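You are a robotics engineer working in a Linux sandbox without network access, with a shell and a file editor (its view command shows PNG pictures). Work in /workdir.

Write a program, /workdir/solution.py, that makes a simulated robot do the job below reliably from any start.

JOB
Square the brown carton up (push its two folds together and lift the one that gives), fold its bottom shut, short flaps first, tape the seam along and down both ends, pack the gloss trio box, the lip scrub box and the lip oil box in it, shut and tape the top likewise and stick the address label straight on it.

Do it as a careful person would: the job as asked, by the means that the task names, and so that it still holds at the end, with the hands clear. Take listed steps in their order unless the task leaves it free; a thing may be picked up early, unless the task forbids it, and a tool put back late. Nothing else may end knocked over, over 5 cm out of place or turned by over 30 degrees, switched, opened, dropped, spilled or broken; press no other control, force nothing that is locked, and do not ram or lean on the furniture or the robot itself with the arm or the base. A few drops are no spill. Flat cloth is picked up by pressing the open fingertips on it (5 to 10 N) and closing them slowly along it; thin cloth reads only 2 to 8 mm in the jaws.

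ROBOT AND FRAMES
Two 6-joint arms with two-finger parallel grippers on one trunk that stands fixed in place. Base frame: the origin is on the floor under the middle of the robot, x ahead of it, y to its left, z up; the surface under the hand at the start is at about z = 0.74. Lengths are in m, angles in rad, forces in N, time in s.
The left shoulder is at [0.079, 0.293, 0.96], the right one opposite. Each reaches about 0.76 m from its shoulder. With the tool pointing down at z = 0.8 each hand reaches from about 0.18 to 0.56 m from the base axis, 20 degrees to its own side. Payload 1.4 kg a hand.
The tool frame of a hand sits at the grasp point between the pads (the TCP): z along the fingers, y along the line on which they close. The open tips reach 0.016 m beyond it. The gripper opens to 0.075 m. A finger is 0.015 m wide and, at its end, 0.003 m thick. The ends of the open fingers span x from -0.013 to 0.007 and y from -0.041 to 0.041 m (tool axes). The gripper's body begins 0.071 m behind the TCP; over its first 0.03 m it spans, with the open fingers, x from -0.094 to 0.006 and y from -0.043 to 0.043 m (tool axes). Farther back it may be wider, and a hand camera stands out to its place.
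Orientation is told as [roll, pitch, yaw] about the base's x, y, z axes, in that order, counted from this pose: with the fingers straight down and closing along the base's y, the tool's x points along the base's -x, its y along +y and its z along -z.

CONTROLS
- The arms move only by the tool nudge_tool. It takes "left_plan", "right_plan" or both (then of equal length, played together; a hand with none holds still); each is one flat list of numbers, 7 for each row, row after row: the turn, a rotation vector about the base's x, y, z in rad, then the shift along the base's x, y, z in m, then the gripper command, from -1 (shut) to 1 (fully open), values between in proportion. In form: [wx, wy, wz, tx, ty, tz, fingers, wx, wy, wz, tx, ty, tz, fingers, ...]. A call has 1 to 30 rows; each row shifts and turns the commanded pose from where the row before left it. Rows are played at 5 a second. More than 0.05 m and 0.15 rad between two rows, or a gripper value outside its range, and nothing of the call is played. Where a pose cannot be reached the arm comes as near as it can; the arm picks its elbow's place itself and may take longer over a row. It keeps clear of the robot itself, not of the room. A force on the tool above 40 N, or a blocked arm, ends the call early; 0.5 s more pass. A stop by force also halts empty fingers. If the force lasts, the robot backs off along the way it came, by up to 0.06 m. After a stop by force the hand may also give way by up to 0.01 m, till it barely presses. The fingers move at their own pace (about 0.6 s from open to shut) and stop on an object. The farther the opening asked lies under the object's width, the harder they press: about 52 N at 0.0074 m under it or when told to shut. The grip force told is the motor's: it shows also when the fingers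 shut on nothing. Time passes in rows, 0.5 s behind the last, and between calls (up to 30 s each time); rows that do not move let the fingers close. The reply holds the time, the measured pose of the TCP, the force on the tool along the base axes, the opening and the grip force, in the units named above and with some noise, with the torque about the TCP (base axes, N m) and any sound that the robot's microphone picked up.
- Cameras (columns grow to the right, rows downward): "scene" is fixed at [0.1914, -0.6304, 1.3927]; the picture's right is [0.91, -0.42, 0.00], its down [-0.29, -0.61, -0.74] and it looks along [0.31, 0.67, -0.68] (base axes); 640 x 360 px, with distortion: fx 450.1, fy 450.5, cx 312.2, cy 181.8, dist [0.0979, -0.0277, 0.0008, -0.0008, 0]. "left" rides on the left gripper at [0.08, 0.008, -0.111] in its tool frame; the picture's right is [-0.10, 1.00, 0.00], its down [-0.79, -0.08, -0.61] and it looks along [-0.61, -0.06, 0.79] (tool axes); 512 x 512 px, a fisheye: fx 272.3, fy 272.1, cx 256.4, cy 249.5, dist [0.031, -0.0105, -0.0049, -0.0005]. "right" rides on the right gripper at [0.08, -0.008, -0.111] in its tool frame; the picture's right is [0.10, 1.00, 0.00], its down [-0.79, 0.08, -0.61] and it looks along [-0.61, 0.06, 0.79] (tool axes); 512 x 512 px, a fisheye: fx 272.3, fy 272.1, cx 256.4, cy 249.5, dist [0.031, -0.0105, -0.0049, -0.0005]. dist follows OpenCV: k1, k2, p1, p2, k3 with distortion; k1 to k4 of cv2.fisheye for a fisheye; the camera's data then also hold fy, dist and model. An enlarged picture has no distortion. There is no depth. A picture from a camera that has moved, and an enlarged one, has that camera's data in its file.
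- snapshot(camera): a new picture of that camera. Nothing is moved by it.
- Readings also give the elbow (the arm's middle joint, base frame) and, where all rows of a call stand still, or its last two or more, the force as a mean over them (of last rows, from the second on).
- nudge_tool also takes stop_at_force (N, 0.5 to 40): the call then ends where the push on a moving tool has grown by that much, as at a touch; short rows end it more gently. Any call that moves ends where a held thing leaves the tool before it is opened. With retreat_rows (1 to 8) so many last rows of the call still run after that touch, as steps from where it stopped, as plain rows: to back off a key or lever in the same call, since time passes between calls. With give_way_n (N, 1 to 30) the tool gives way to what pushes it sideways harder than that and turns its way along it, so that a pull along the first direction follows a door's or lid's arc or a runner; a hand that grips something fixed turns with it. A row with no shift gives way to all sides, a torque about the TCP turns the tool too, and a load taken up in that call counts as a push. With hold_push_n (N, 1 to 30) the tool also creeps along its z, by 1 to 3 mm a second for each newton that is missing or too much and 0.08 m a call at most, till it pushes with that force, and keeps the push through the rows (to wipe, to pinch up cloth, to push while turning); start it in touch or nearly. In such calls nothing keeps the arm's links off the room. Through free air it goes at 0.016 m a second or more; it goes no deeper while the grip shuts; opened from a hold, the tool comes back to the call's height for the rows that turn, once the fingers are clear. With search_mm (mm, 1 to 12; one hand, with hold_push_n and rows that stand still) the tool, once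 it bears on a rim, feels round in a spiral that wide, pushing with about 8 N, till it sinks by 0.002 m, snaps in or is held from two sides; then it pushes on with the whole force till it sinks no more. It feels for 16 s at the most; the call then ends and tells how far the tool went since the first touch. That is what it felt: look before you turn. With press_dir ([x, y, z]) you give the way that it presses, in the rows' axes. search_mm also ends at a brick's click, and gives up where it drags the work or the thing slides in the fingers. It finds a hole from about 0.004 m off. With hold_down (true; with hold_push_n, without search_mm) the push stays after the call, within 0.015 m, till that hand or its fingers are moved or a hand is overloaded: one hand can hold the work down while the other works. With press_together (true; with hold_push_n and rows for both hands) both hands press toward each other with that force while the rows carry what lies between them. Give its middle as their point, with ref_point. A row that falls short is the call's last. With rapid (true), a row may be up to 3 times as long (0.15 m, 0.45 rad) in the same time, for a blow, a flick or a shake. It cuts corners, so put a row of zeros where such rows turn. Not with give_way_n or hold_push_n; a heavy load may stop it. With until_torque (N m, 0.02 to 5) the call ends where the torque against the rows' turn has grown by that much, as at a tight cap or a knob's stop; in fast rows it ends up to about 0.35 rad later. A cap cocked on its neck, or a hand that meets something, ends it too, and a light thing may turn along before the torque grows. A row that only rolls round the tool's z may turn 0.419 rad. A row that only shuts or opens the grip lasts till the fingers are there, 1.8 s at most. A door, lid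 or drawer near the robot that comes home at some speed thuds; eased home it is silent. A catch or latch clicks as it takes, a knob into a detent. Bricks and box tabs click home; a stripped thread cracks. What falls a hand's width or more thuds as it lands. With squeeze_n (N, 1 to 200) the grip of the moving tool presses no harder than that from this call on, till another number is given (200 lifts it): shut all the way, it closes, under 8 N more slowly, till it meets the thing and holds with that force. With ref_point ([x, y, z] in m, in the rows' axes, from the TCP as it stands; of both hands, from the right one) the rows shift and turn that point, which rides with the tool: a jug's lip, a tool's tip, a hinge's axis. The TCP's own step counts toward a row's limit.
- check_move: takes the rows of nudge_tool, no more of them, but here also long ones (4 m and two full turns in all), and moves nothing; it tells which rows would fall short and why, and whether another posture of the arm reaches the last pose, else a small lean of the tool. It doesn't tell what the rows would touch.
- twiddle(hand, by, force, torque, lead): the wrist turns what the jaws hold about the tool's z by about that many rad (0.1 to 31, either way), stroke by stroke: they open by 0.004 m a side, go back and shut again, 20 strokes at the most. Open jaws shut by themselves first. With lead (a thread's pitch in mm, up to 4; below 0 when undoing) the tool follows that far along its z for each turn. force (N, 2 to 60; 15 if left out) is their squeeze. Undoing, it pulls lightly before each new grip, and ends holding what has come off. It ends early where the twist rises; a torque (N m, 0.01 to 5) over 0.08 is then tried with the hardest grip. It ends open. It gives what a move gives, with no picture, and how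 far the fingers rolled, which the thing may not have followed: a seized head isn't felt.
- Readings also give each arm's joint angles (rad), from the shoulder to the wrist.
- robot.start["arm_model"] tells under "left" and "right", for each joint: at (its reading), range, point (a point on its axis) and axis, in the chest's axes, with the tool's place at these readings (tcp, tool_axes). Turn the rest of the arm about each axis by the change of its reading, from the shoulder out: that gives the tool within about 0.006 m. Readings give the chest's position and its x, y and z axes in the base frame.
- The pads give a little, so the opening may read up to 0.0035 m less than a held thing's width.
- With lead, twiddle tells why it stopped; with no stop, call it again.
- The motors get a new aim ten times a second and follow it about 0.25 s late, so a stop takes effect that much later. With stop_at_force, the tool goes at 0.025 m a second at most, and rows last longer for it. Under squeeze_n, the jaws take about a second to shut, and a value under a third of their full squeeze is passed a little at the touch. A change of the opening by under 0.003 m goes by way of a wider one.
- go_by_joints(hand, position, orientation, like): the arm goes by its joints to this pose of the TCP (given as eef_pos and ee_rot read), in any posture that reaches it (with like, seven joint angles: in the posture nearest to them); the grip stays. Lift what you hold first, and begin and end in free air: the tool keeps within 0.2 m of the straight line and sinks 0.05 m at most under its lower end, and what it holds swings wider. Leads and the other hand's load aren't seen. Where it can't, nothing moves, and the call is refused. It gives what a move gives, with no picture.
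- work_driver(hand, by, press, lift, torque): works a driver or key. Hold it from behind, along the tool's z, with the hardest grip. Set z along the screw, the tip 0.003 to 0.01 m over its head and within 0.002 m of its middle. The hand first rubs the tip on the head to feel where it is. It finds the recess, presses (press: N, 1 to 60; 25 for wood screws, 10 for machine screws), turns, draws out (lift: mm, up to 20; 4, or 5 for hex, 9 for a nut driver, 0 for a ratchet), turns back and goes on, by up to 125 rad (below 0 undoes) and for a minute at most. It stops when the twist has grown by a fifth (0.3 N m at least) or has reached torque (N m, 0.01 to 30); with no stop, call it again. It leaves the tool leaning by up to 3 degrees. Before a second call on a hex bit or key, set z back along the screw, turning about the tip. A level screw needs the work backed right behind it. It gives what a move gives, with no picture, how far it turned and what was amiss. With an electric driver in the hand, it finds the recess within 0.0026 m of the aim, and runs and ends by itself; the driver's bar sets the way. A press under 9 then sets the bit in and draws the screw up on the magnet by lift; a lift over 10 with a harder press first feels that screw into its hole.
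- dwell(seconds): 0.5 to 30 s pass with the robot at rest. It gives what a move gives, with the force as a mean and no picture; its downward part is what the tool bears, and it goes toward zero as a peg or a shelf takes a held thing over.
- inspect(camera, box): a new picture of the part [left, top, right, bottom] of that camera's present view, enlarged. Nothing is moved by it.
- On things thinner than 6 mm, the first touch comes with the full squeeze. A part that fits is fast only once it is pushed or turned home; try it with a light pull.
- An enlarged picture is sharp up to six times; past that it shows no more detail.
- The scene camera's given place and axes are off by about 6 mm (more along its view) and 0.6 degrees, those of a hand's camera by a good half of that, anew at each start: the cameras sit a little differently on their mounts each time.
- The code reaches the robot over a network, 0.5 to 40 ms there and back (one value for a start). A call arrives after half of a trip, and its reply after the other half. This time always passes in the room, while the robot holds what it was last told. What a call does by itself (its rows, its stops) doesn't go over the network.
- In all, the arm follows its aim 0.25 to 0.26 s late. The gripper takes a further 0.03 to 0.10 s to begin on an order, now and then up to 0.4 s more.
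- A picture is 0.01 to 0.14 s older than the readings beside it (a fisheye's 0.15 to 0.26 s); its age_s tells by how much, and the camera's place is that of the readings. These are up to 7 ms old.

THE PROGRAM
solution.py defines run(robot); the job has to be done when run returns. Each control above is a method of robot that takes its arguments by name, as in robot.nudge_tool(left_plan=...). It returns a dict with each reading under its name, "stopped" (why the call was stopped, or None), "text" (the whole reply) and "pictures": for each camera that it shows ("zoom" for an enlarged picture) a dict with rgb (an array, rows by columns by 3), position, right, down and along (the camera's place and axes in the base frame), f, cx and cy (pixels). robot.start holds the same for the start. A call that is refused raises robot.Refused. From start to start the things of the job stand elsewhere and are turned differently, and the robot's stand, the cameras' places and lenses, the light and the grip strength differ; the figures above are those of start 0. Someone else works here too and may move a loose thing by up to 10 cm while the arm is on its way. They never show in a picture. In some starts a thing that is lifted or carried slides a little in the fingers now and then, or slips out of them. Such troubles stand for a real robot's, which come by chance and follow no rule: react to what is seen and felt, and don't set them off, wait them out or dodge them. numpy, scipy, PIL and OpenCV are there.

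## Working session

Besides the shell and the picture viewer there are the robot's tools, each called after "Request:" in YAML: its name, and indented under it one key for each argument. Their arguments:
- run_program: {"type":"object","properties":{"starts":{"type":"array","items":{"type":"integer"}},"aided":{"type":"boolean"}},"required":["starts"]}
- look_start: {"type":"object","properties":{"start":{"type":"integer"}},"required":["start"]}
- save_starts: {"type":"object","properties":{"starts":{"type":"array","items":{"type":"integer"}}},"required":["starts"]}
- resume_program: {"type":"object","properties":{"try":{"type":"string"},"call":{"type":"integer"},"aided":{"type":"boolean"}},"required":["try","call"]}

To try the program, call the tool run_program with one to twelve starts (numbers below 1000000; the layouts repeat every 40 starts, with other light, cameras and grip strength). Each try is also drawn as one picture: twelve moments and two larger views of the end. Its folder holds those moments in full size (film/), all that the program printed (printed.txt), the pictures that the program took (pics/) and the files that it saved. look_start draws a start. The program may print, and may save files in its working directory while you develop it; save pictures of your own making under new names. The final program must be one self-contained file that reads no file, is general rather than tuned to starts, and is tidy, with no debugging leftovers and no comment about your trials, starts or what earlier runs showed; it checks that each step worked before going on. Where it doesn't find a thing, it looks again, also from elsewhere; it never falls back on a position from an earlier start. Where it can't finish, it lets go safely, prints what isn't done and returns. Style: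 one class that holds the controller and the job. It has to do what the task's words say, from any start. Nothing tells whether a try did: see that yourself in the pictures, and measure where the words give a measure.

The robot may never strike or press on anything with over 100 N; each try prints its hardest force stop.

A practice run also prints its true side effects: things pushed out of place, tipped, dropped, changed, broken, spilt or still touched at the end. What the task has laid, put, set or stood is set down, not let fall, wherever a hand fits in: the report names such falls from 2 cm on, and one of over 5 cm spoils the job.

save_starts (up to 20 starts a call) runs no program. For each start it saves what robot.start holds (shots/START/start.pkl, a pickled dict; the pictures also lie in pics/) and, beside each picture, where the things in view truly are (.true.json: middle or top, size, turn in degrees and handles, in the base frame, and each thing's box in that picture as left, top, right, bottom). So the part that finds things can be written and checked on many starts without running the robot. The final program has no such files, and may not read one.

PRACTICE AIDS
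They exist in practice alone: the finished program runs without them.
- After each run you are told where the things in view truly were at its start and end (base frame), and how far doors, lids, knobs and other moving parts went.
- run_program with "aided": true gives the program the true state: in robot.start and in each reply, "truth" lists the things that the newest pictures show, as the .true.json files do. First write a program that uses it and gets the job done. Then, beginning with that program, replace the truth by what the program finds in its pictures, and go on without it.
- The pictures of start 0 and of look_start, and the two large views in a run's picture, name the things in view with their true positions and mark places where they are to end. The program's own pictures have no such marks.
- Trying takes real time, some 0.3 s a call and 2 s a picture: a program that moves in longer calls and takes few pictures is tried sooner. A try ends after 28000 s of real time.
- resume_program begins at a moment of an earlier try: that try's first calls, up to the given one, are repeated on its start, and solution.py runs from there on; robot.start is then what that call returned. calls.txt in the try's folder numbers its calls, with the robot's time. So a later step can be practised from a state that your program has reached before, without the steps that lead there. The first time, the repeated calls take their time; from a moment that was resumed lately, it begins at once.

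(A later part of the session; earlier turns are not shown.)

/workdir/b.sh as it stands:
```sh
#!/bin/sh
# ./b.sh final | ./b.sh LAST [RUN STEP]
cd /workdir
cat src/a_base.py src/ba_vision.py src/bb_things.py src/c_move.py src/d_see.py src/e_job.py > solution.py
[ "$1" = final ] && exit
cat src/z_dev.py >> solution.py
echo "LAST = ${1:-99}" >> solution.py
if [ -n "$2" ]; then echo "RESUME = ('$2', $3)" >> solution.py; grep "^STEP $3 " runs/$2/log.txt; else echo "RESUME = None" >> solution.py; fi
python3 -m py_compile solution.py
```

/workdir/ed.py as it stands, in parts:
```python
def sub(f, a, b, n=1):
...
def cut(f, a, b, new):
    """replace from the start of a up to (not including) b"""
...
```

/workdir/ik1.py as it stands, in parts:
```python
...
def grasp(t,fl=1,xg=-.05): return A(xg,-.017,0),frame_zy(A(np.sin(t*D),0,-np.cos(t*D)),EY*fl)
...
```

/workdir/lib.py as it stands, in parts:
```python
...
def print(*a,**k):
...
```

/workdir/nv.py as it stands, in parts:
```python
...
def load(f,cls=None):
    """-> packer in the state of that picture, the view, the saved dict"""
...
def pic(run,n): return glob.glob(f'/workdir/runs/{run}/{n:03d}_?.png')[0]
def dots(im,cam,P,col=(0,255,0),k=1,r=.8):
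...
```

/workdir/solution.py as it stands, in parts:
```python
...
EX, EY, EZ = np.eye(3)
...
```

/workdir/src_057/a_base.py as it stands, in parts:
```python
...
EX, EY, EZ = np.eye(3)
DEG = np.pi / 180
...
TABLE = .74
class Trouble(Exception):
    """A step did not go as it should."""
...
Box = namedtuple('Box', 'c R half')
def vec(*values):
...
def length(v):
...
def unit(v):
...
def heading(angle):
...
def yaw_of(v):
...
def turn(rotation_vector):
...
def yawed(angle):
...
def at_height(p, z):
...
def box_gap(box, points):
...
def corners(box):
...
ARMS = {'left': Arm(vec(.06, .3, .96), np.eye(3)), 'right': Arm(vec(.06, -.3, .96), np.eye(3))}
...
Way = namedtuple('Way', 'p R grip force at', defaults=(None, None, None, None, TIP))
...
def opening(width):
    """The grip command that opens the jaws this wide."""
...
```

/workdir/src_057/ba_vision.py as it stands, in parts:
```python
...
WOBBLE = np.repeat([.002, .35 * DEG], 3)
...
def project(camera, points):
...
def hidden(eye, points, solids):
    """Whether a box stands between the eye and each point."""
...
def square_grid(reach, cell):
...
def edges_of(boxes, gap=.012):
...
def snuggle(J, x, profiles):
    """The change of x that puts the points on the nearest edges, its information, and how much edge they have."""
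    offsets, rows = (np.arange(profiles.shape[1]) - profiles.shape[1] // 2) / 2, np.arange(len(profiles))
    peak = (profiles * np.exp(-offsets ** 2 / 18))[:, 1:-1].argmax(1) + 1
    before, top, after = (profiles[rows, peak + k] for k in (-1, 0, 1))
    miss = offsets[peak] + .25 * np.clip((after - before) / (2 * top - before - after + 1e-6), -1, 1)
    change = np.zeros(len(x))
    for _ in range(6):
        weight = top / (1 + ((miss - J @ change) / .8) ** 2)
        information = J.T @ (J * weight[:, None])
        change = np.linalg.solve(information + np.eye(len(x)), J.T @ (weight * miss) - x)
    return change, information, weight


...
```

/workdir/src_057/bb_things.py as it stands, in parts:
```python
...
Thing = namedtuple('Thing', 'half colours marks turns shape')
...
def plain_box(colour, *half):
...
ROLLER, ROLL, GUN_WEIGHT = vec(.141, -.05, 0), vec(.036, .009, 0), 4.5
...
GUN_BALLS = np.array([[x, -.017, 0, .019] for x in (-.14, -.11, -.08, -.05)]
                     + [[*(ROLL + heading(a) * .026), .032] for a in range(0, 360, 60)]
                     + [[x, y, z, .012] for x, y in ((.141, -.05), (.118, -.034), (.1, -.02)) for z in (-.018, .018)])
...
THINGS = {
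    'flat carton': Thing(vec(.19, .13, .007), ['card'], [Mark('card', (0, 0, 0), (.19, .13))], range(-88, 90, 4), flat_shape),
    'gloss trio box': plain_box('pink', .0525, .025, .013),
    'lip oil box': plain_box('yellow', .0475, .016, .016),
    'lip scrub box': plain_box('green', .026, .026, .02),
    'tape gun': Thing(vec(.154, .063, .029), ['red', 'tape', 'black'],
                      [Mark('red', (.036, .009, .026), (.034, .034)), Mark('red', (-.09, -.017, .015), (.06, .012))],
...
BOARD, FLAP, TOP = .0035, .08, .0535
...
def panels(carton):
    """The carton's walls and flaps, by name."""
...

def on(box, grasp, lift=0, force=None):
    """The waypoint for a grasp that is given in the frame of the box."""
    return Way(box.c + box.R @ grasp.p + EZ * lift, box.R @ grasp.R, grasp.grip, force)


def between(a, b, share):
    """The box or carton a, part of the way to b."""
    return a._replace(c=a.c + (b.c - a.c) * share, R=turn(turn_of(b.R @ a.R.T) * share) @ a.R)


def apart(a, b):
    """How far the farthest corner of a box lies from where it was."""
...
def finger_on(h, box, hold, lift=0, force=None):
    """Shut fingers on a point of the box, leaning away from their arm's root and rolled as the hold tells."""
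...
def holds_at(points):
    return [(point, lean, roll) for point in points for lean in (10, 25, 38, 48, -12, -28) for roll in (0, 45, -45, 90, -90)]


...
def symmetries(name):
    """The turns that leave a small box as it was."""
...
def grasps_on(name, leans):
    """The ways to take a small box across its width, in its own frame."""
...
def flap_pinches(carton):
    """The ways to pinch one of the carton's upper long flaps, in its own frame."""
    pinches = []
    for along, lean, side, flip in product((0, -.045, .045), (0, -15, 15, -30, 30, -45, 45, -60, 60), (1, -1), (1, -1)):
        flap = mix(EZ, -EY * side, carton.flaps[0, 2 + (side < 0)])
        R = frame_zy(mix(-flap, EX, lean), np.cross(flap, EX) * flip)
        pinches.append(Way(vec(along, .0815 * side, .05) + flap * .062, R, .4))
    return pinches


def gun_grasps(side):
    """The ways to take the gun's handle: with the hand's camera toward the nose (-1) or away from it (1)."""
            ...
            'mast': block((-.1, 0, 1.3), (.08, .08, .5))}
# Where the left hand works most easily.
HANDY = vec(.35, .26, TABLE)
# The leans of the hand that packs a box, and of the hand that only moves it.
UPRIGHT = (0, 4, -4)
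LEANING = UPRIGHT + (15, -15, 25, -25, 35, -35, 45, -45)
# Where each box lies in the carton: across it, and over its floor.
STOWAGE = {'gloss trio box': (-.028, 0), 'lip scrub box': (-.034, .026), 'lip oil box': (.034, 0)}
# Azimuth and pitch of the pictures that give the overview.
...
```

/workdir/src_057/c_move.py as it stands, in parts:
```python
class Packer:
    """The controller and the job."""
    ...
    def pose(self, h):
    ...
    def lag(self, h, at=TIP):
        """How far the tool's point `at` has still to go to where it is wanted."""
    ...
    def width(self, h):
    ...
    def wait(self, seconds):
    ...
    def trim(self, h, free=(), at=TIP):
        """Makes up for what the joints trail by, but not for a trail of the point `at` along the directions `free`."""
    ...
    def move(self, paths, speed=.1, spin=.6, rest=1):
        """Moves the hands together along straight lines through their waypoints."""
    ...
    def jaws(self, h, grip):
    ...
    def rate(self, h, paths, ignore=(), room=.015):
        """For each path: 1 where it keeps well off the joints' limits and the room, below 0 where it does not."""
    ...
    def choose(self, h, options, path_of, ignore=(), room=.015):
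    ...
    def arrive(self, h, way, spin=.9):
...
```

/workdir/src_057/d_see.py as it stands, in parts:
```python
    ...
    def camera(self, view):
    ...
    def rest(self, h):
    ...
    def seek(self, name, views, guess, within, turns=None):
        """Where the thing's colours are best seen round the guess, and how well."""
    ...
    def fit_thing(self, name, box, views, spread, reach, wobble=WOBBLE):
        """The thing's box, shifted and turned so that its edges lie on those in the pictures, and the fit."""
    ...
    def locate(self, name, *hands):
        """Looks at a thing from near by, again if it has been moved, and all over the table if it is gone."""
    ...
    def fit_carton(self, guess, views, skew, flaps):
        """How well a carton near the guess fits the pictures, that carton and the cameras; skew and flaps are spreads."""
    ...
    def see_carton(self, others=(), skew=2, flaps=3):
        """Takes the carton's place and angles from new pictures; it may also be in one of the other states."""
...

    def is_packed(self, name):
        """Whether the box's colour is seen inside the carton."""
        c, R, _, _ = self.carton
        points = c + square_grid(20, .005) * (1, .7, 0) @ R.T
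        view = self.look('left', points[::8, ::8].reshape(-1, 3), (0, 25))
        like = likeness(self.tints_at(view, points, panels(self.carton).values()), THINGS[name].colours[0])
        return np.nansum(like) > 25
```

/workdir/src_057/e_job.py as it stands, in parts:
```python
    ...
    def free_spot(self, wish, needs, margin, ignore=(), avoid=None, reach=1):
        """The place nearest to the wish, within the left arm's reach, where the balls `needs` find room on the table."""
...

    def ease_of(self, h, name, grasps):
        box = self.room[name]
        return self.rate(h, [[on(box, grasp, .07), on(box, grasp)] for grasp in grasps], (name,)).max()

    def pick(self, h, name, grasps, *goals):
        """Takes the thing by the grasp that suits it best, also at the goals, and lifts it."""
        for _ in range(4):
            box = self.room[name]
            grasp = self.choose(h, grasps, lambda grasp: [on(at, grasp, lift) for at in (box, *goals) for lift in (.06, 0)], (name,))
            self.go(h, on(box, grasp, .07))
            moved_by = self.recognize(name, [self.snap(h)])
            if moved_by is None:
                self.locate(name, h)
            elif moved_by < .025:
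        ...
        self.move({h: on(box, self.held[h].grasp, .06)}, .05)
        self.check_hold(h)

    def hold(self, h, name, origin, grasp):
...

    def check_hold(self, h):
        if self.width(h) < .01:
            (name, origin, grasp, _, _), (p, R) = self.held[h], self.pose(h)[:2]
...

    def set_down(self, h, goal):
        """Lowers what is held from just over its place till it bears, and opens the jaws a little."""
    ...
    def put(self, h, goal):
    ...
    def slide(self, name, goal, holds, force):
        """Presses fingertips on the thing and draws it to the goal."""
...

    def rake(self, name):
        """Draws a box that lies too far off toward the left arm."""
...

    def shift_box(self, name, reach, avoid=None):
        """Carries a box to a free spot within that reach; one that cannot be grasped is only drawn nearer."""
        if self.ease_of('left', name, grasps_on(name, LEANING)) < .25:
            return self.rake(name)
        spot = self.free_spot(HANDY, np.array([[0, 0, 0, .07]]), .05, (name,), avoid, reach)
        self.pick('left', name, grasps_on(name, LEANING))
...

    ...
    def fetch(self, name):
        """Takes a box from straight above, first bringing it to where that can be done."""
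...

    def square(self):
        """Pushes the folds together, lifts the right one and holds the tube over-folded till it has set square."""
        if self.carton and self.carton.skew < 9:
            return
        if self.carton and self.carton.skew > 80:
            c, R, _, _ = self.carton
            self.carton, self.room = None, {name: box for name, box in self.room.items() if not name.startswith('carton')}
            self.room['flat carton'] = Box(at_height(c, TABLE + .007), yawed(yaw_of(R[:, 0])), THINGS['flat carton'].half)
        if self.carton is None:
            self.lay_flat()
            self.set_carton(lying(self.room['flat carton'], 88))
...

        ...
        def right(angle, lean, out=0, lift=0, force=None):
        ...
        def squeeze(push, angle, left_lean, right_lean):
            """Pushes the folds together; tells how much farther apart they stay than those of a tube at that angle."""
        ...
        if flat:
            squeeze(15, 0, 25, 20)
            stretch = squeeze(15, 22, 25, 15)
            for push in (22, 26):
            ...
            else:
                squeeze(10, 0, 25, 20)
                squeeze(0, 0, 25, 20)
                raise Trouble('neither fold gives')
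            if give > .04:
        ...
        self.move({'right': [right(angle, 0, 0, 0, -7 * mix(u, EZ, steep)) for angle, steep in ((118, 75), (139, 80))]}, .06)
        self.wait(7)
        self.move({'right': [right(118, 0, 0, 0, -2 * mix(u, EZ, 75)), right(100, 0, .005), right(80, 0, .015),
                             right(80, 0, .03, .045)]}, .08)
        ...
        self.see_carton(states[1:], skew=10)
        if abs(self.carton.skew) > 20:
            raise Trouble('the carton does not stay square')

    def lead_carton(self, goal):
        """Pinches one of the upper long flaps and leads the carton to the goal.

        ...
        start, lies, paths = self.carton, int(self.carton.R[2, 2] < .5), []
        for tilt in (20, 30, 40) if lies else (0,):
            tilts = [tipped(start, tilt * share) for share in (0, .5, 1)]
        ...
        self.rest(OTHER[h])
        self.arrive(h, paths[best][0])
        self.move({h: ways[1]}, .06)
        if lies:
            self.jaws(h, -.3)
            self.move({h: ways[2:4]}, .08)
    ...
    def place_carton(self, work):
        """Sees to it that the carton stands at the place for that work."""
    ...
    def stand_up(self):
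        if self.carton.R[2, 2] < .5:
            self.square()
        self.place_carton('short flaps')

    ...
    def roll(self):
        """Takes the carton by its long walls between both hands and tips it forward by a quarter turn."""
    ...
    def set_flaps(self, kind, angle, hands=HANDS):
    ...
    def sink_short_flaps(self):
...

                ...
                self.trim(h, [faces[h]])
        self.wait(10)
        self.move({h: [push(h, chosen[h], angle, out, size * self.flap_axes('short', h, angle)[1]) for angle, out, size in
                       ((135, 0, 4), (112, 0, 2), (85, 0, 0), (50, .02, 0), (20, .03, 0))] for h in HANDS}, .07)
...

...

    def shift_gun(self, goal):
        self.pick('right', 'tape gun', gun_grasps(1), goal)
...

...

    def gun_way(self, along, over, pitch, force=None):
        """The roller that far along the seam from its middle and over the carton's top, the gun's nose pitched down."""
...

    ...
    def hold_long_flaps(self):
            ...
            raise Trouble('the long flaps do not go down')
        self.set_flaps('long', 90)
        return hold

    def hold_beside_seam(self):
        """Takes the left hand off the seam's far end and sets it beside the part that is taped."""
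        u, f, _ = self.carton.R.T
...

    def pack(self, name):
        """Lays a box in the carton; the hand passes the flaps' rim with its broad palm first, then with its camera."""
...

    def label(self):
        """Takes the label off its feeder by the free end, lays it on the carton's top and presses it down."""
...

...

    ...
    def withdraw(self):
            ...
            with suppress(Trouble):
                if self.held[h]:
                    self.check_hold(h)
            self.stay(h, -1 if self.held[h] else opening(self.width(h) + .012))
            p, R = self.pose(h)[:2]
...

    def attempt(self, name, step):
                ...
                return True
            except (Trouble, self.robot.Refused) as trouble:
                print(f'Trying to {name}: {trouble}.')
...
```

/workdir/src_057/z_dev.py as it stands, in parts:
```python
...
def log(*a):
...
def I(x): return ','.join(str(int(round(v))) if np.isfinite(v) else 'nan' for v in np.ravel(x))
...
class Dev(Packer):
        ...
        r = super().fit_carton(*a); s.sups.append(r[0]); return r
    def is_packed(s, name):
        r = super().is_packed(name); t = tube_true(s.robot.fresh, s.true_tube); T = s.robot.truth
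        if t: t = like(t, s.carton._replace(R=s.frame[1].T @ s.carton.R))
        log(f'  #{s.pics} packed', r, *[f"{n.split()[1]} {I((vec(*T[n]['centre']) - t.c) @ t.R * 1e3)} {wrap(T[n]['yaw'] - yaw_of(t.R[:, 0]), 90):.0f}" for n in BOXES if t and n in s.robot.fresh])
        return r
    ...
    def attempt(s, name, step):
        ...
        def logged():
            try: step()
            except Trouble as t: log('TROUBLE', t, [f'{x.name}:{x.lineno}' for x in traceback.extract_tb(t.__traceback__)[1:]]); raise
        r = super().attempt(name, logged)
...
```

```bash
cd /workdir; cat > t53.py <<'E'
from nv import *
for f in sorted(glob.glob('runs/05[67]_*/log.txt')):
    L=[l for l in open(f) if re.search(r'packed True.*scrub -?\d\d?,',l)]
    if not L: continue
    run=f.split('/')[1]; n=int(L[0].split()[0][1:]); s,view,d=load(pic(run,n)); name='lip scrub box'
    c,R,_,_=s.carton; half=THINGS[name].half; across,over=STOWAGE[name]
    t0=time.time()
    box,score=Packer.seek(s,name,[view],Box(c+R@vec(0,across,over+half[2]-.0465),R,half),.04,range(-15,16,5))
    box,fit=s.fit_thing(name,box,[view],.004,14)
    sup,carton,(cam,)=s.fit_carton(s.carton,[view],1,3)
    p=cam.p+cam.R@((box.c-fit.cameras[0].p)@fit.cameras[0].R)
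    print(run,re.search(r'scrub (\S+)',L[0]).group(1),'est',I((p-carton.c)@carton.R*1e3),'plain',I((box.c-c)@R*1e3),f'{score:.2f} {np.nanmean(fit.support):.2f} {sup:.2f} {time.time()-t0:.1f}')
E
python3 t53.py
```

```text
056_start162 -4,-28,0 est 9,-28,-4 plain 5,-36,-1 0.34 0.41 0.55 1.0
056_start164 1,-31,0 est 5,-30,4 plain 6,-36,0 0.69 0.53 0.60 0.7
056_start167 3,-30,0 est 9,-30,5 plain 10,-39,-1 0.61 0.57 0.56 0.6
056_start168 -2,-28,0 est 6,-28,3 plain 4,-35,0 0.51 0.57 0.56 0.7
056_start170 -5,-36,0 est 1,-34,2 plain 2,-38,0 0.66 0.42 0.59 0.6
056_start174 -3,-30,0 est 1,-30,-3 plain 1,-36,0 0.62 0.49 0.57 0.6
056_start181 -1,-31,0 est -1,-30,0 plain -2,-32,0 0.68 0.55 0.51 0.7
056_start183 -4,-31,0 est -1,-30,2 plain 0,-41,0 0.74 0.57 0.53 0.6
056_start184 1,-29,0 est 6,-29,1 plain 8,-34,0 0.55 0.43 0.53 0.7
057_start200 -2,-31,0 est 1,-17,1 plain 0,-21,0 0.60 0.35 0.61 0.5
057_start201 -2,-32,0 est 3,-32,3 plain 7,-37,0 0.62 0.42 0.51 0.5
057_start205 2,-30,0 est 11,-35,2 plain 8,-43,0 0.37 0.39 0.52 0.5
057_start217 3,-30,0 est 11,-30,0 plain 11,-41,0 0.60 0.45 0.53 0.7
057_start218 -1,-32,0 est 4,-30,6 plain 5,-40,0 0.59 0.37 0.50 0.6
057_start220 7,-28,0 est 16,-28,6 plain 14,-40,-1 0.23 0.43 0.67 0.5
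057_start222 0,-31,0 est 4,-30,1 plain 3,-36,-1 0.52 0.57 0.57 0.5
057_start227 0,-34,0 est 4,-34,3 plain 5,-42,-1 0.56 0.54 0.54 0.8
057_start239 -9,-29,0 est -7,-29,1 plain -5,-37,0 0.66 0.59 0.53 0.6
```

```bash
cd /workdir; cat > t54.py <<'E'
from nv import *
ims=[]
for run in sys.argv[1:]:
    L=[l for l in open(f'runs/{run}/log.txt') if re.search(r'packed True.*scrub -?\d\d?,',l)]
    n=int(L[0].split()[0][1:]); s,view,d=load(pic(run,n)); name='lip scrub box'
    c,R,_,_=s.carton; half=THINGS[name].half; across,over=STOWAGE[name]
    box,score=Packer.seek(s,name,[view],Box(c+R@vec(0,across,over+half[2]-.0465),R,half),.04,range(-15,16,5))
    box,fit=s.fit_thing(name,box,[view],.004,14)
    sup,carton,(cam,)=s.fit_carton(s.carton,[view],1,3)
    im=cv2.resize(d['rgb'],None,fx=2,fy=2,interpolation=cv2.INTER_CUBIC)
    dots(im,fit.cameras[0],edges_of([box],.007).points,(255,255,0),2,1.2)
    P=edges_of(panels(carton).values(),.016).points; dots(im,cam,P[~hidden(cam.p,P,panels(carton).values())],(0,0,255),2,1.2)
    q=project(cam,c[None])[0]*2; x,y=np.clip(q-330,0,1024-660).astype(int); ims.append(im[y:y+660,x:x+660]); print(I((cam.p-c)@R*1e3))
cv2.imwrite('v/m.png',np.hstack(ims)[:,:,::-1])
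E
python3 t54.py 057_start217 056_start162
```

```text
-68,-23,262
-104,-18,261
```

View /workdir/v/m.png

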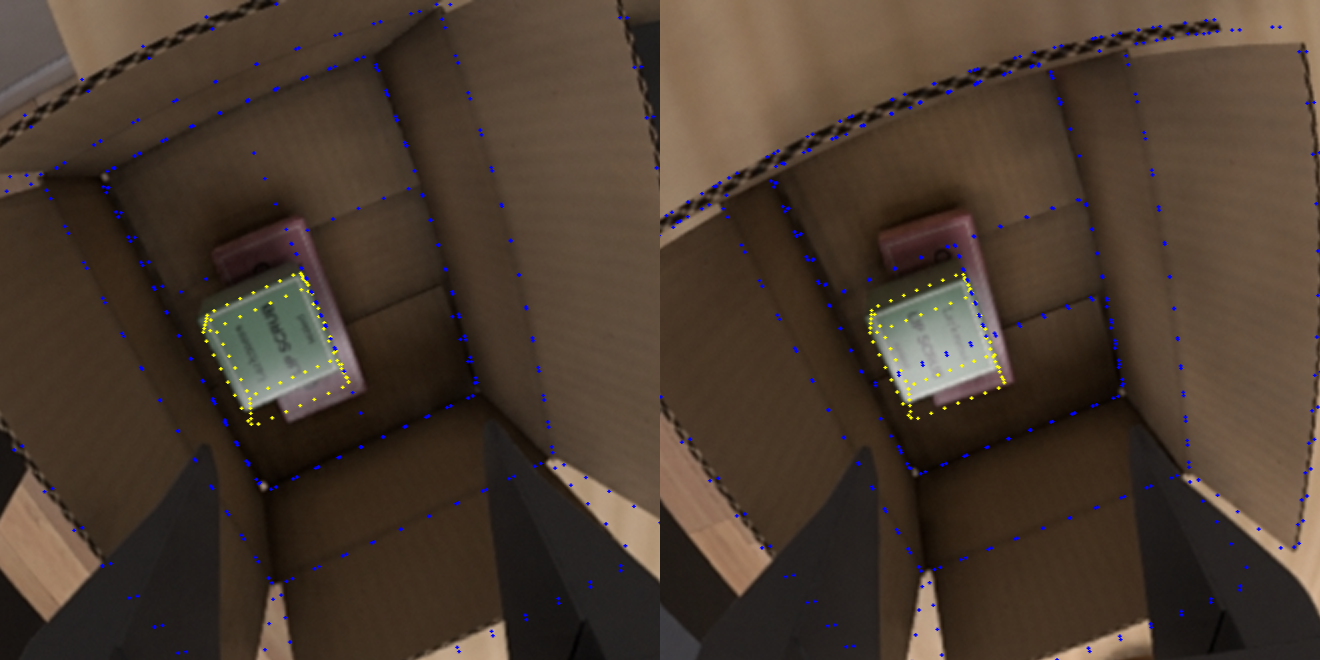

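```bash
cd /workdir; cat > t53.py <<'E'
from nv import *
THINGS['lid']=plain_box('green',.026,.026,.0002); E=[]
for f in sorted(glob.glob('runs/05[567]_*/log.txt')):
    L=[l for l in open(f) if re.search(r'packed True.*scrub -?\d\d?,',l)]
    if not L: continue
    run=f.split('/')[1]; n=int(L[0].split()[0][1:]); s,view,d=load(pic(run,n)); name='lid'
    c,R,_,_=s.carton; half=THINGS[name].half; tr=int(re.search(r'scrub (-?\d+)',L[0]).group(1))
    box0,score=Packer.seek(s,name,[view],Box(c+R@vec(0,-.034,.0195),R,half),.04,range(-15,16,5))
    sup,carton,(cam,)=s.fit_carton(s.carton,[view],1,3); row=[]
    for col in (['green'],[]):
        THINGS['lid2']=THINGS['lid']._replace(colours=col)
        box,fit=s.fit_thing('lid2',box0,[view],.004,14,WOBBLE/20)
        p=cam.p+cam.R@((box.c-fit.cameras[0].p)@fit.cameras[0].R); row+=[((p-carton.c)@carton.R*1e3)[0]-tr,((box.c-c)@R*1e3)[0]-tr]
    cam0=s.camera(view); p=cam.p+cam.R@((box0.c-cam0.p)@cam0.R); row+=[((p-carton.c)@carton.R*1e3)[0]-tr]
    print(run,tr,I(row),f'{score:.2f} {np.nanmean(fit.support):.2f} {sup:.2f}'); E.append(row)
print(np.mean(E,0),np.std(E,0))
E
python3 t53.py
```

```text
055_start120 -4 -1,-1,-2,-1,0 0.78 0.70 0.59
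055_start121 -1 -1,-1,-2,-1,-4 0.54 0.46 0.49
055_start125 0 -1,-9,-1,-9,-1 0.66 0.62 0.51
055_start133 -2 -1,1,-1,1,-4 0.56 0.48 0.60
055_start135 -3 0,1,-2,-1,-2 0.69 0.67 0.56
055_start137 -4 -1,3,-1,3,0 0.81 0.75 0.52
055_start140 2 -1,0,-1,0,-3 0.64 0.49 0.60
056_start162 -4 2,2,2,2,0 0.37 0.57 0.55
056_start164 1 -2,0,-5,-3,-3 0.79 0.56 0.61
056_start167 3 -3,1,-3,1,-3 0.67 0.65 0.57
056_start168 -2 -3,-2,-3,-2,-3 0.58 0.50 0.56
056_start170 -5 0,2,-6,-4,-1 0.70 0.44 0.60
056_start174 -3 1,2,1,2,1 0.70 0.64 0.58
056_start181 -1 -1,-1,-1,-1,1 0.78 0.67 0.51
056_start183 -4 -1,0,-1,0,-1 0.78 0.59 0.52
056_start184 1 -1,1,-2,0,-3 0.66 0.55 0.54
057_start200 -2 -1,-2,-1,-2,-1 0.82 0.51 0.60
057_start201 -2 -2,4,-2,4,-4 0.74 0.52 0.51
057_start205 2 -1,0,-1,0,-3 0.40 0.68 0.52
057_start217 3 0,1,0,1,-1 0.65 0.60 0.53
057_start218 -1 -2,1,-3,1,-2 0.58 0.38 0.50
057_start220 7 -5,-2,-5,-3,-6 0.27 0.61 0.67
057_start222 0 -2,-1,-2,-1,-5 0.58 0.64 0.57
057_start227 0 -2,0,-6,-4,-2 0.62 0.51 0.54
057_start239 -9 -2,0,-2,0,-1 0.72 0.67 0.54
[-1.2598  0.0474 -1.9281 -0.6168 -1.9535] [1.361  2.3003 1.9603 2.5764 1.8273]
```

```bash
cd /workdir; cat > p5.py <<'E'
from ed import *
# A squaring
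cut('j',"""            squeeze(15, 0, 25, 20)
            stretch""","""                    break
            else:
                squeeze(10""","""            gap = squeeze(15, 0, 25, 20)
            squeeze(15, 22, 25, 15)
            for push in (22, 26):
                if (give := gap - .0005 * (push - 17) - squeeze(push, 22, 25, 15)) > 0:
""")
sub('j',"        self.wait(7)\n","        self.wait(10)\n")
sub('j','''    def square(self):
        """Pushes the folds together, lifts the right one and holds the tube over-folded till it has set square."""
        if self.carton and self.carton.skew < 9:
            return
''','''    def square(self):
        for _ in range(2):
            if self.carton is None or self.carton.skew > 8:
                self.open_tube()
        if abs(self.carton.skew) > 14:
            raise Trouble('the carton does not stay square')

    def open_tube(self):
        """Pushes the folds together, lifts the right one and holds the tube over-folded till it has set."""
''')
sub('j',"""        if abs(self.carton.skew) > 20:
            raise Trouble('the carton does not stay square')

    def lead""","""
    def lead""")
sub('j',"""        if self.carton.R[2, 2] < .5:
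            self.square()""","""        if self.carton.R[2, 2] < .5 and self.carton.skew > 14:
            self.square()""")
# B stand-up
sub('j',"for tilt in (20, 30, 40) if lies","for tilt in (20, 35, 50) if lies")
sub('t',"product((0, -.045, .045), (0, -15, 15, -30, 30, -45, 45, -60, 60), (1, -1), (1, -1)):","product((0, -.045, .045, -.075, .075), PINCH_LEANS, (1, -1), (1, -1)):")
sub('t',"LEANING = UPRIGHT + (15, -15, 25, -25, 35, -35, 45, -45)\n","LEANING = UPRIGHT + (15, -15, 25, -25, 35, -35, 45, -45)\nPINCH_LEANS = (0, -15, 15, -30, 30, -45, 45, -60, 60)\n")
sub('t',"# The leans of the hand that packs a box, and of the hand that only moves it.","# The leans of the hand that packs a box, of the hand that only moves it, and of one that pinches a flap.")
sub('j',"""        self.arrive(h, paths[best][0])
""","""        self.arrive(h, paths[best][0])
        if length(self.lag(h)) > .014:
            raise Trouble('the hand does not get to the flap')
""")
# C raking
sub('t',"""# Where the left hand works most easily.
HANDY = vec(.35, .26, TABLE)""","""# Where each hand works most easily.
HANDY = {'left': vec(.35, .26, TABLE), 'right': vec(.4, -.46, TABLE)}""")
sub('t',"for lean in (10, 25, 38, 48, -12, -28) for roll","for lean in (10, 25, 38, 48, -12, -28, 57, 65) for roll")
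cut('j',"    def ease_of(","    def pick(",'''    def ease_of(self, h, name, grasps, *goals):
        """How well the best of the grasps suits the thing where it lies and at the goals."""
        return self.rate(h, [lifts(grasp, self.room[name], *goals) for grasp in grasps], (name,)).max()

''')
sub('j',"lambda grasp: [on(at, grasp, lift) for at in (box, *goals) for lift in (.06, 0)], (name,))","lambda grasp: lifts(grasp, box, *goals), (name,))")
sub('t',"def between(a, b, share):",'''def lifts(grasp, *boxes):
    """The waypoints for a grasp, over each of the boxes and at it."""
    return [on(box, grasp, lift) for box in boxes for lift in (.07, 0)]


def between(a, b, share):''')
cut('j',"    def rake(","    def shift_box(",'''    def rake(self, h, name):
        """Draws a thing that lies too far off toward the arm: a box by its top, the gun by its hub or its roll."""
        box = self.room[name]
        ways = heading(yaw_of(HANDY[h] - box.c) + vec(0, 15, -15, 30, -30, 45, -45, 60, -60)[:, None])
        swept = corners(box) + ways[:, None, None] * np.linspace(.03, .1, 5)[:, None, None]
        gaps = [box_gap(solid, swept).min((1, 2)) for other, solid in self.room.items() if other not in (name, 'table')]
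        way = ways[np.argmax(np.minimum(np.min(gaps, 0), .02) - np.arange(len(ways)) * .0008)]
        goal, back = box._replace(c=box.c + way * .09), -way @ box.R
        if name == 'tape gun':
            points, force = [ROLL + EZ * .025 + back * x for x in (.027, 0, -.036)], 9
        else:
            points, force = [back * .55 / np.abs(back / box.half).max() + EZ * box.half[2]], 3.5
        hold = self.choose(h, holds_at(points), lambda hold: [
            finger_on(h, box, hold, .035), finger_on(h, box, hold), finger_on(h, goal, hold)], (name,))
        self.slide(name, goal, {h: hold}, force)

''')
sub('j',"return self.rake(name)","return self.rake('left', name)")
sub('j',"self.free_spot(HANDY, np.array([[0, 0, 0, .07]]), .05","self.free_spot(HANDY['left'], np.array([[0, 0, 0, .07], [0, 0, .11, .105]]), .05")
sub('j',"""        for _ in range(6):
            self.locate(name, 'left')
            if self.ease_of('left', name, grasps_on(name, UPRIGHT)) > .4:""","""        for tries in range(6):
            self.locate(name, 'left')
            if self.ease_of('left', name, grasps_on(name, UPRIGHT)) > .4 - .07 * tries:""")
cut('j',"    def shift_gun(","    def gun_way(",'''    def shift_gun(self, *goals):
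        """Carries the gun to a goal, else to where it can be taken either way round; out of reach, it is drawn nearer."""
        gun, root, grasps = self.room['tape gun'], ARMS['right'].root, gun_grasps(1) + gun_grasps(-1)
        azimuth = yaw_of(gun.c - root) - 6
        R = yawed(azimuth + 78)
        wish = root + heading(azimuth) * min(length((gun.c - root)[:2]), .41) + R[:, 0] * .045
        spot = self.free_spot(wish, np.c_[GUN_BALLS[:, :3] @ R.T, GUN_BALLS[:, 3] + .03], .07, ('tape gun',))
        for goal in (*goals, Box(at_height(spot, gun.c[2]), R, gun.half)):
            if self.ease_of('right', 'tape gun', grasps, goal) > 0:
                self.pick('right', 'tape gun', grasps, goal)
                return self.put('right', goal)
        self.rake('right', 'tape gun')

    def take_gun(self):
        """Takes the gun as it is held for taping, first moving it on the table if that grasp is out of reach."""
        for tries in range(6):
            self.locate('tape gun', 'right')
            if self.ease_of('right', 'tape gun', gun_grasps(-1)) > (.1 if tries else .3):
                return self.pick('right', 'tape gun', gun_grasps(-1))
            self.shift_gun()
        raise Trouble('the tape gun does not come within reach')

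    def put_gun_back(self):
        for _ in range(7):
            if apart(self.locate('tape gun', 'right'), self.gun_home) < .03:
                return self.rest('right')
            self.shift_gun(self.gun_home)
        raise Trouble('the tape gun does not come back to its place')

''')
sub('j',"""        self.set_flaps('long', 90)

    # ---""","""        self.set_flaps('long', 90)
        if not passes:
            self.put_gun_back()

    # ---""")
# D centring
sub('t',"    'tape gun': Thing(","    'lip scrub top': plain_box('green', .026, .026, .0002),\n    'tape gun': Thing(")
cut('s',"    def is_packed(","        c, R, _, _ = self.carton\n        points = c + square_grid(20",'''    def see_packed(self, name):
        """How far a box lies beside its place in the carton, as far as that matters; None if its colour is not seen there."""
''')
sub('s',"        return np.nansum(like) > 25","""        if np.nansum(like) < 25:
            return None
        if name != 'lip scrub box':
            return np.zeros(3)
        place = stowed(self.carton, name)
        top, score = self.seek('lip scrub top', [view], place._replace(c=place.c + EZ * place.half[2]), .03, range(-15, 16, 5))
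        top, fit = self.fit_thing('lip scrub top', top, [view], .004, 14, WOBBLE / 20)
        _, carton, (camera,) = self.fit_carton(self.carton, [view], 1, 3)
        middle = camera.p + camera.R @ ((top.c - fit.cameras[0].p) @ fit.cameras[0].R)
        return (middle - stowed(carton, name).c) * (1, 1, 0) * (score > .2)""")
sub('t',"def on(box, grasp,",'''def stowed(carton, name, yaw=0):
    """A box at its place in the carton."""
    (across, over), half = STOWAGE[name], THINGS[name].half
    return Box(carton.c + carton.R @ vec(0, across, over + half[2] - .0465), carton.R @ yawed(yaw), half)


def on(box, grasp,''')
cut('j',"    def pack(self, name):","    def label(self):",'''    def stow(self, name, grasp, off=None):
        """Lays the box that is held in the carton, or takes up one that lies `off` beside its place there and sets it right.

        The hand passes the flaps' rim with its broad palm first, then with its camera.
        """
        (c, R, _, _), across = self.carton, STOWAGE[name][0]
        lean_axis, rim = np.cross(unit(at_height(c - ARMS['left'].root, 0)), EZ), c[2] + .05 + FLAP

        def path(option):
            last = on(stowed(self.carton, name, option[1]), grasp, .02)
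            return [Way(at_height(last.p + last.R[:, 0] * ahead - R[:, 1] * across * inward, max(rim + height, last.p[2])),
                        turn(lean_axis * option[0] * share * DEG) @ last.R, grasp.grip)
                    for height, ahead, inward, share in ((.055, .01, .5, 1), (-.02, .02, .5, .5), (-.075, .02, .5, 0),
                                                         (-.088, -.008, .3, 0), (-.125, -.008, 0, 0))]

        option = self.choose('left', list(product((0, 10, 20, 30), symmetries(name))), path, ('carton', name))
        ways, goal = path(option), stowed(self.carton, name, option[1])
        self.arrive('left', ways[0], .6)
        self.check_hold('left')
        try:
            self.move({'left': ways[1:3]}, .08)
            if self.lag('left')[2] < -.014:
                raise Trouble('the hand meets the rim of the carton')
            self.trim('left')
            self.move({'left': ways[3:]}, .06)
            if off is not None:
                box = goal._replace(c=goal.c + off)
                for lift, speed in ((.022, .06), (-.002, .03)):
                    self.trim('left')
                    self.move({'left': on(box, grasp, lift)}, speed)
                self.jaws('left', -1)
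                self.hold('left', name, box, grasp)
            self.set_down('left', goal)
        finally:
            ways = [way._replace(grip=None) for way in (*ways, on(goal, grasp, .02))]
            self.move({'left': [way for way in ways[:0:-1] if way.p[2] > self.pose('left').p[2]] + ways[:1]})

    def pack(self, name):
        """Lays a box in the carton; the one on top has to lie in the middle, so that the short flaps can pass it."""
        if length(self.room[name].c - self.carton.c) > .15 or self.see_packed(name) is None:
            self.place_carton('packing')
            self.rest('right')
            self.fetch(name)
            self.stow(name, self.held['left'].grasp)
        for tries in range(3):
            self.see_carton()
            if (off := self.see_packed(name)) is None:
                raise Trouble(f'the {name} is not seen in the carton')
            if tries == 2 or abs(off @ self.carton.R[:, 0] + .001) < .005:
                break
            self.stow(name, grasps_on(name, (0,))[0]._replace(grip=opening(2 * THINGS[name].half[1] + .015)), off)
        del self.room[name]

''')
sub('j',"""    def check_hold(self, h):
        if self.width(h) < .01:""","""    def check_hold(self, h):
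        if self.held[h] and self.width(h) < .01:""")
sub('j',"""                if self.held[h]:
                    self.check_hold(h)
            self.stay""","""                self.check_hold(h)
            self.stay""")
sub('j',"except (Trouble, self.robot.Refused) as trouble:","except (Trouble, ValueError, self.robot.Refused) as trouble:")
sub('z',"""    def is_packed(s, name):
        r = super().is_packed(name);""","""    def see_packed(s, name):
        r = super().see_packed(name);""")
sub('z',"log(f'  #{s.pics} packed', r, ","log(f'  #{s.pics} packed', r is not None and I(r @ s.carton.R * 1e3), ")
sub('z',"except Trouble as t: log('TROUBLE', t,","except Exception as t: log('TROUBLE', type(t).__name__[:1], t,")
E
python3 p5.py && ./b.sh 99 && cat dr.sh; grep -n 'is_packed' *.py src/*.py | grep -v '^p[0-9]\|^solution' | head
```

```text
#!/bin/sh
# two dry runs in parallel: dr.sh "1 3" "6 9"
export OMP_NUM_THREADS=1; cd /workdir
timeout 560 python3 dry.py $1 > v/d1.txt 2>&1 &
timeout 560 python3 dry.py $2 > v/d2.txt 2>&1; wait; cat v/d1.txt v/d2.txt | cut -c1-190
dry.py:18:    def is_packed(s,name):
```

```bash
cd /workdir; sed -n 8,40p dry.py | cut -c1-220
```

```text
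        s.rest('right'); s.rest('left'); s.gun_home=s.locate('tape gun','right'); s.rest('right'); s.locate('label feeder','left')
    def command_for(s,h,t): return forward(s.arm[h],t.q)[:2]
    def trim(s,*a,**k): pass
    def reconcile(s,h,k): pass
    def check_label(s,place): s.look("right",corners(place),(0,40))
    def lag(s,h,at=TIP): return super().lag(h,at)-(s.target[h].wrench[:3]*.001 if sys._getframe(1).f_code.co_name=='squeeze' else 0)
    def see_gun_in_hand(s): pass
    def snap(s,h): return View(h,s.joints(h),s.mount[h],None)
    def tints_at(s,view,points,solids=()): return points*np.nan
    def recognize(s,name,views): return 0
    def is_packed(s,name):
        c,R,_,_=s.carton; s.look('left',(c+square_grid(20,.005)*(1,.7,0)@R.T)[::8,::8].reshape(-1,3),(0,25)); return True
    def see_carton(s,*a,**k):
        points=np.vstack([corners(box) for box in panels(s.carton).values()])
        for h in HANDS: s.look(h,points,(25,65),['carton'])
    def pick(s,h,name,grasps,*g): s.w=2*(HANDLE if name=='tape gun' else THINGS[name]).half[1]; print('   pick',name,I(s.room[name].c[:2]*1e3),I(yaw_of(s.room[name].R[:,0]))) if V else 0; super().pick(h,name,grasps,*g)
    def put(s,h,goal): print('    put',I(goal.c[:2]*1e3),I(yaw_of(goal.R[:,0]))) if V else 0; super().put(h,goal)
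    def slide(s,name,goal,holds,force):
        box=s.room[name]; P=np.array([corners(between(box,goal,t)) for t in np.linspace(0,1,12)]); P=np.linspace(P[:,:,None],P[:,None],9)
        gaps={n:round(box_gap(b,P).min()*1e3) for n,b in s.room.items() if n not in(name,'table')}
        print('   slide',name,I(box.c[:2]*1e3),I(yaw_of(box.R[:,0])),'->',I(goal.c[:2]*1e3),[I(x[0][:2]*100)+f'/{x[1]}/{x[2]}' for x in holds.values()],{n:g for n,g in gaps.items() if g<12}); super().slide(name,goal,hold
    def width(s,h): return s.w if h in s.target and s.target[h].grip==-1 else s.reading[h+'_grip_width']
    def roll_on(s,hold,along,over,pitch,*a):
        r=super().roll_on(hold,along,over,pitch,*a); s.heard+='snap'*(pitch==48)
        return (.1255,over-.02) if along>.117 and over>0 else r
    def choose(s,h,options,path_of,ignore=(),room=.015):
        sc=s.rate(h,[path_of(o) for o in options],ignore,room).max()
        if sc<.35: print('      choose',caller(),round(sc,2),s.why(h,[path_of(o) for o in options],ignore,room))
        return super().choose(h,options,path_of,ignore,room)
    def choose_pair(s,options,path_of,ignore=(),room=.015):
        sc,r=super().rate_pair(options,path_of,ignore,room)
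        if sc<-.1: print('      PAIR',caller(),round(sc,2),*[s.why(h,[path_of(h,o) for o in options[h]],ignore+('arm',),room) for h in HANDS])
        r=super().choose_pair(options,path_of,ignore,room); P={h:[path_of(h,r[h])] for h in HANDS}
```

```bash
cd /workdir; python3 - <<'E'
s=open('dry.py').read()
s=s.replace("def is_packed(s,name):","def see_packed(s,name):").replace("(0,25)); return True","(0,25)); s.k=getattr(s,'k',0)+('scrub' in name); return R[:,0]*.008*(s.k==1 and 'scrub' in name)")
open('dry.py','w').write(s)
E
cat >> solution.py <<'E'
def far_gun(s):
    s.locate('tape gun', 'right'); s.shift_gun(); root = ARMS['right'].root
    for i in range(4):
        box = s.locate('tape gun', 'right'); d = length((box.c - root)[:2]); log('   dist', round(d, 3))
        if d > .66: break
        way = unit(at_height(box.c - root, 0) + EY * .1); goal = box._replace(c=box.c + way * min(.12, .69 - d))
        try: hold = s.choose('right', holds_at([ROLL + EZ * .025 - way @ box.R * x for x in (.027, .04)]), lambda hold: [finger_on('right', box, hold, .035), finger_on('right', box, hold), finger_on('right', goal, hold)], ('tape gun',))
        except Trouble: log('no hold'); break
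        log('   push', hold[1:]); s.slide('tape gun', goal, {'right': hold}, 9)
_slide = Packer.slide
def slide(s, name, goal, holds, force):
    log('   slide', name, I(goal.c * 1e3), [(I(x[0] * 1e3), x[1:]) for x in holds.values()]); _slide(s, name, goal, holds, force)
Packer.slide = slide
_steps = Packer.steps
Packer.steps = lambda s: _steps(s)[:4] + [('far gun', lambda: far_gun(s)), ('gun back', s.put_gun_back)]
LAST = 5
E
python3 -m py_compile solution.py
```

```text
(no output)
```

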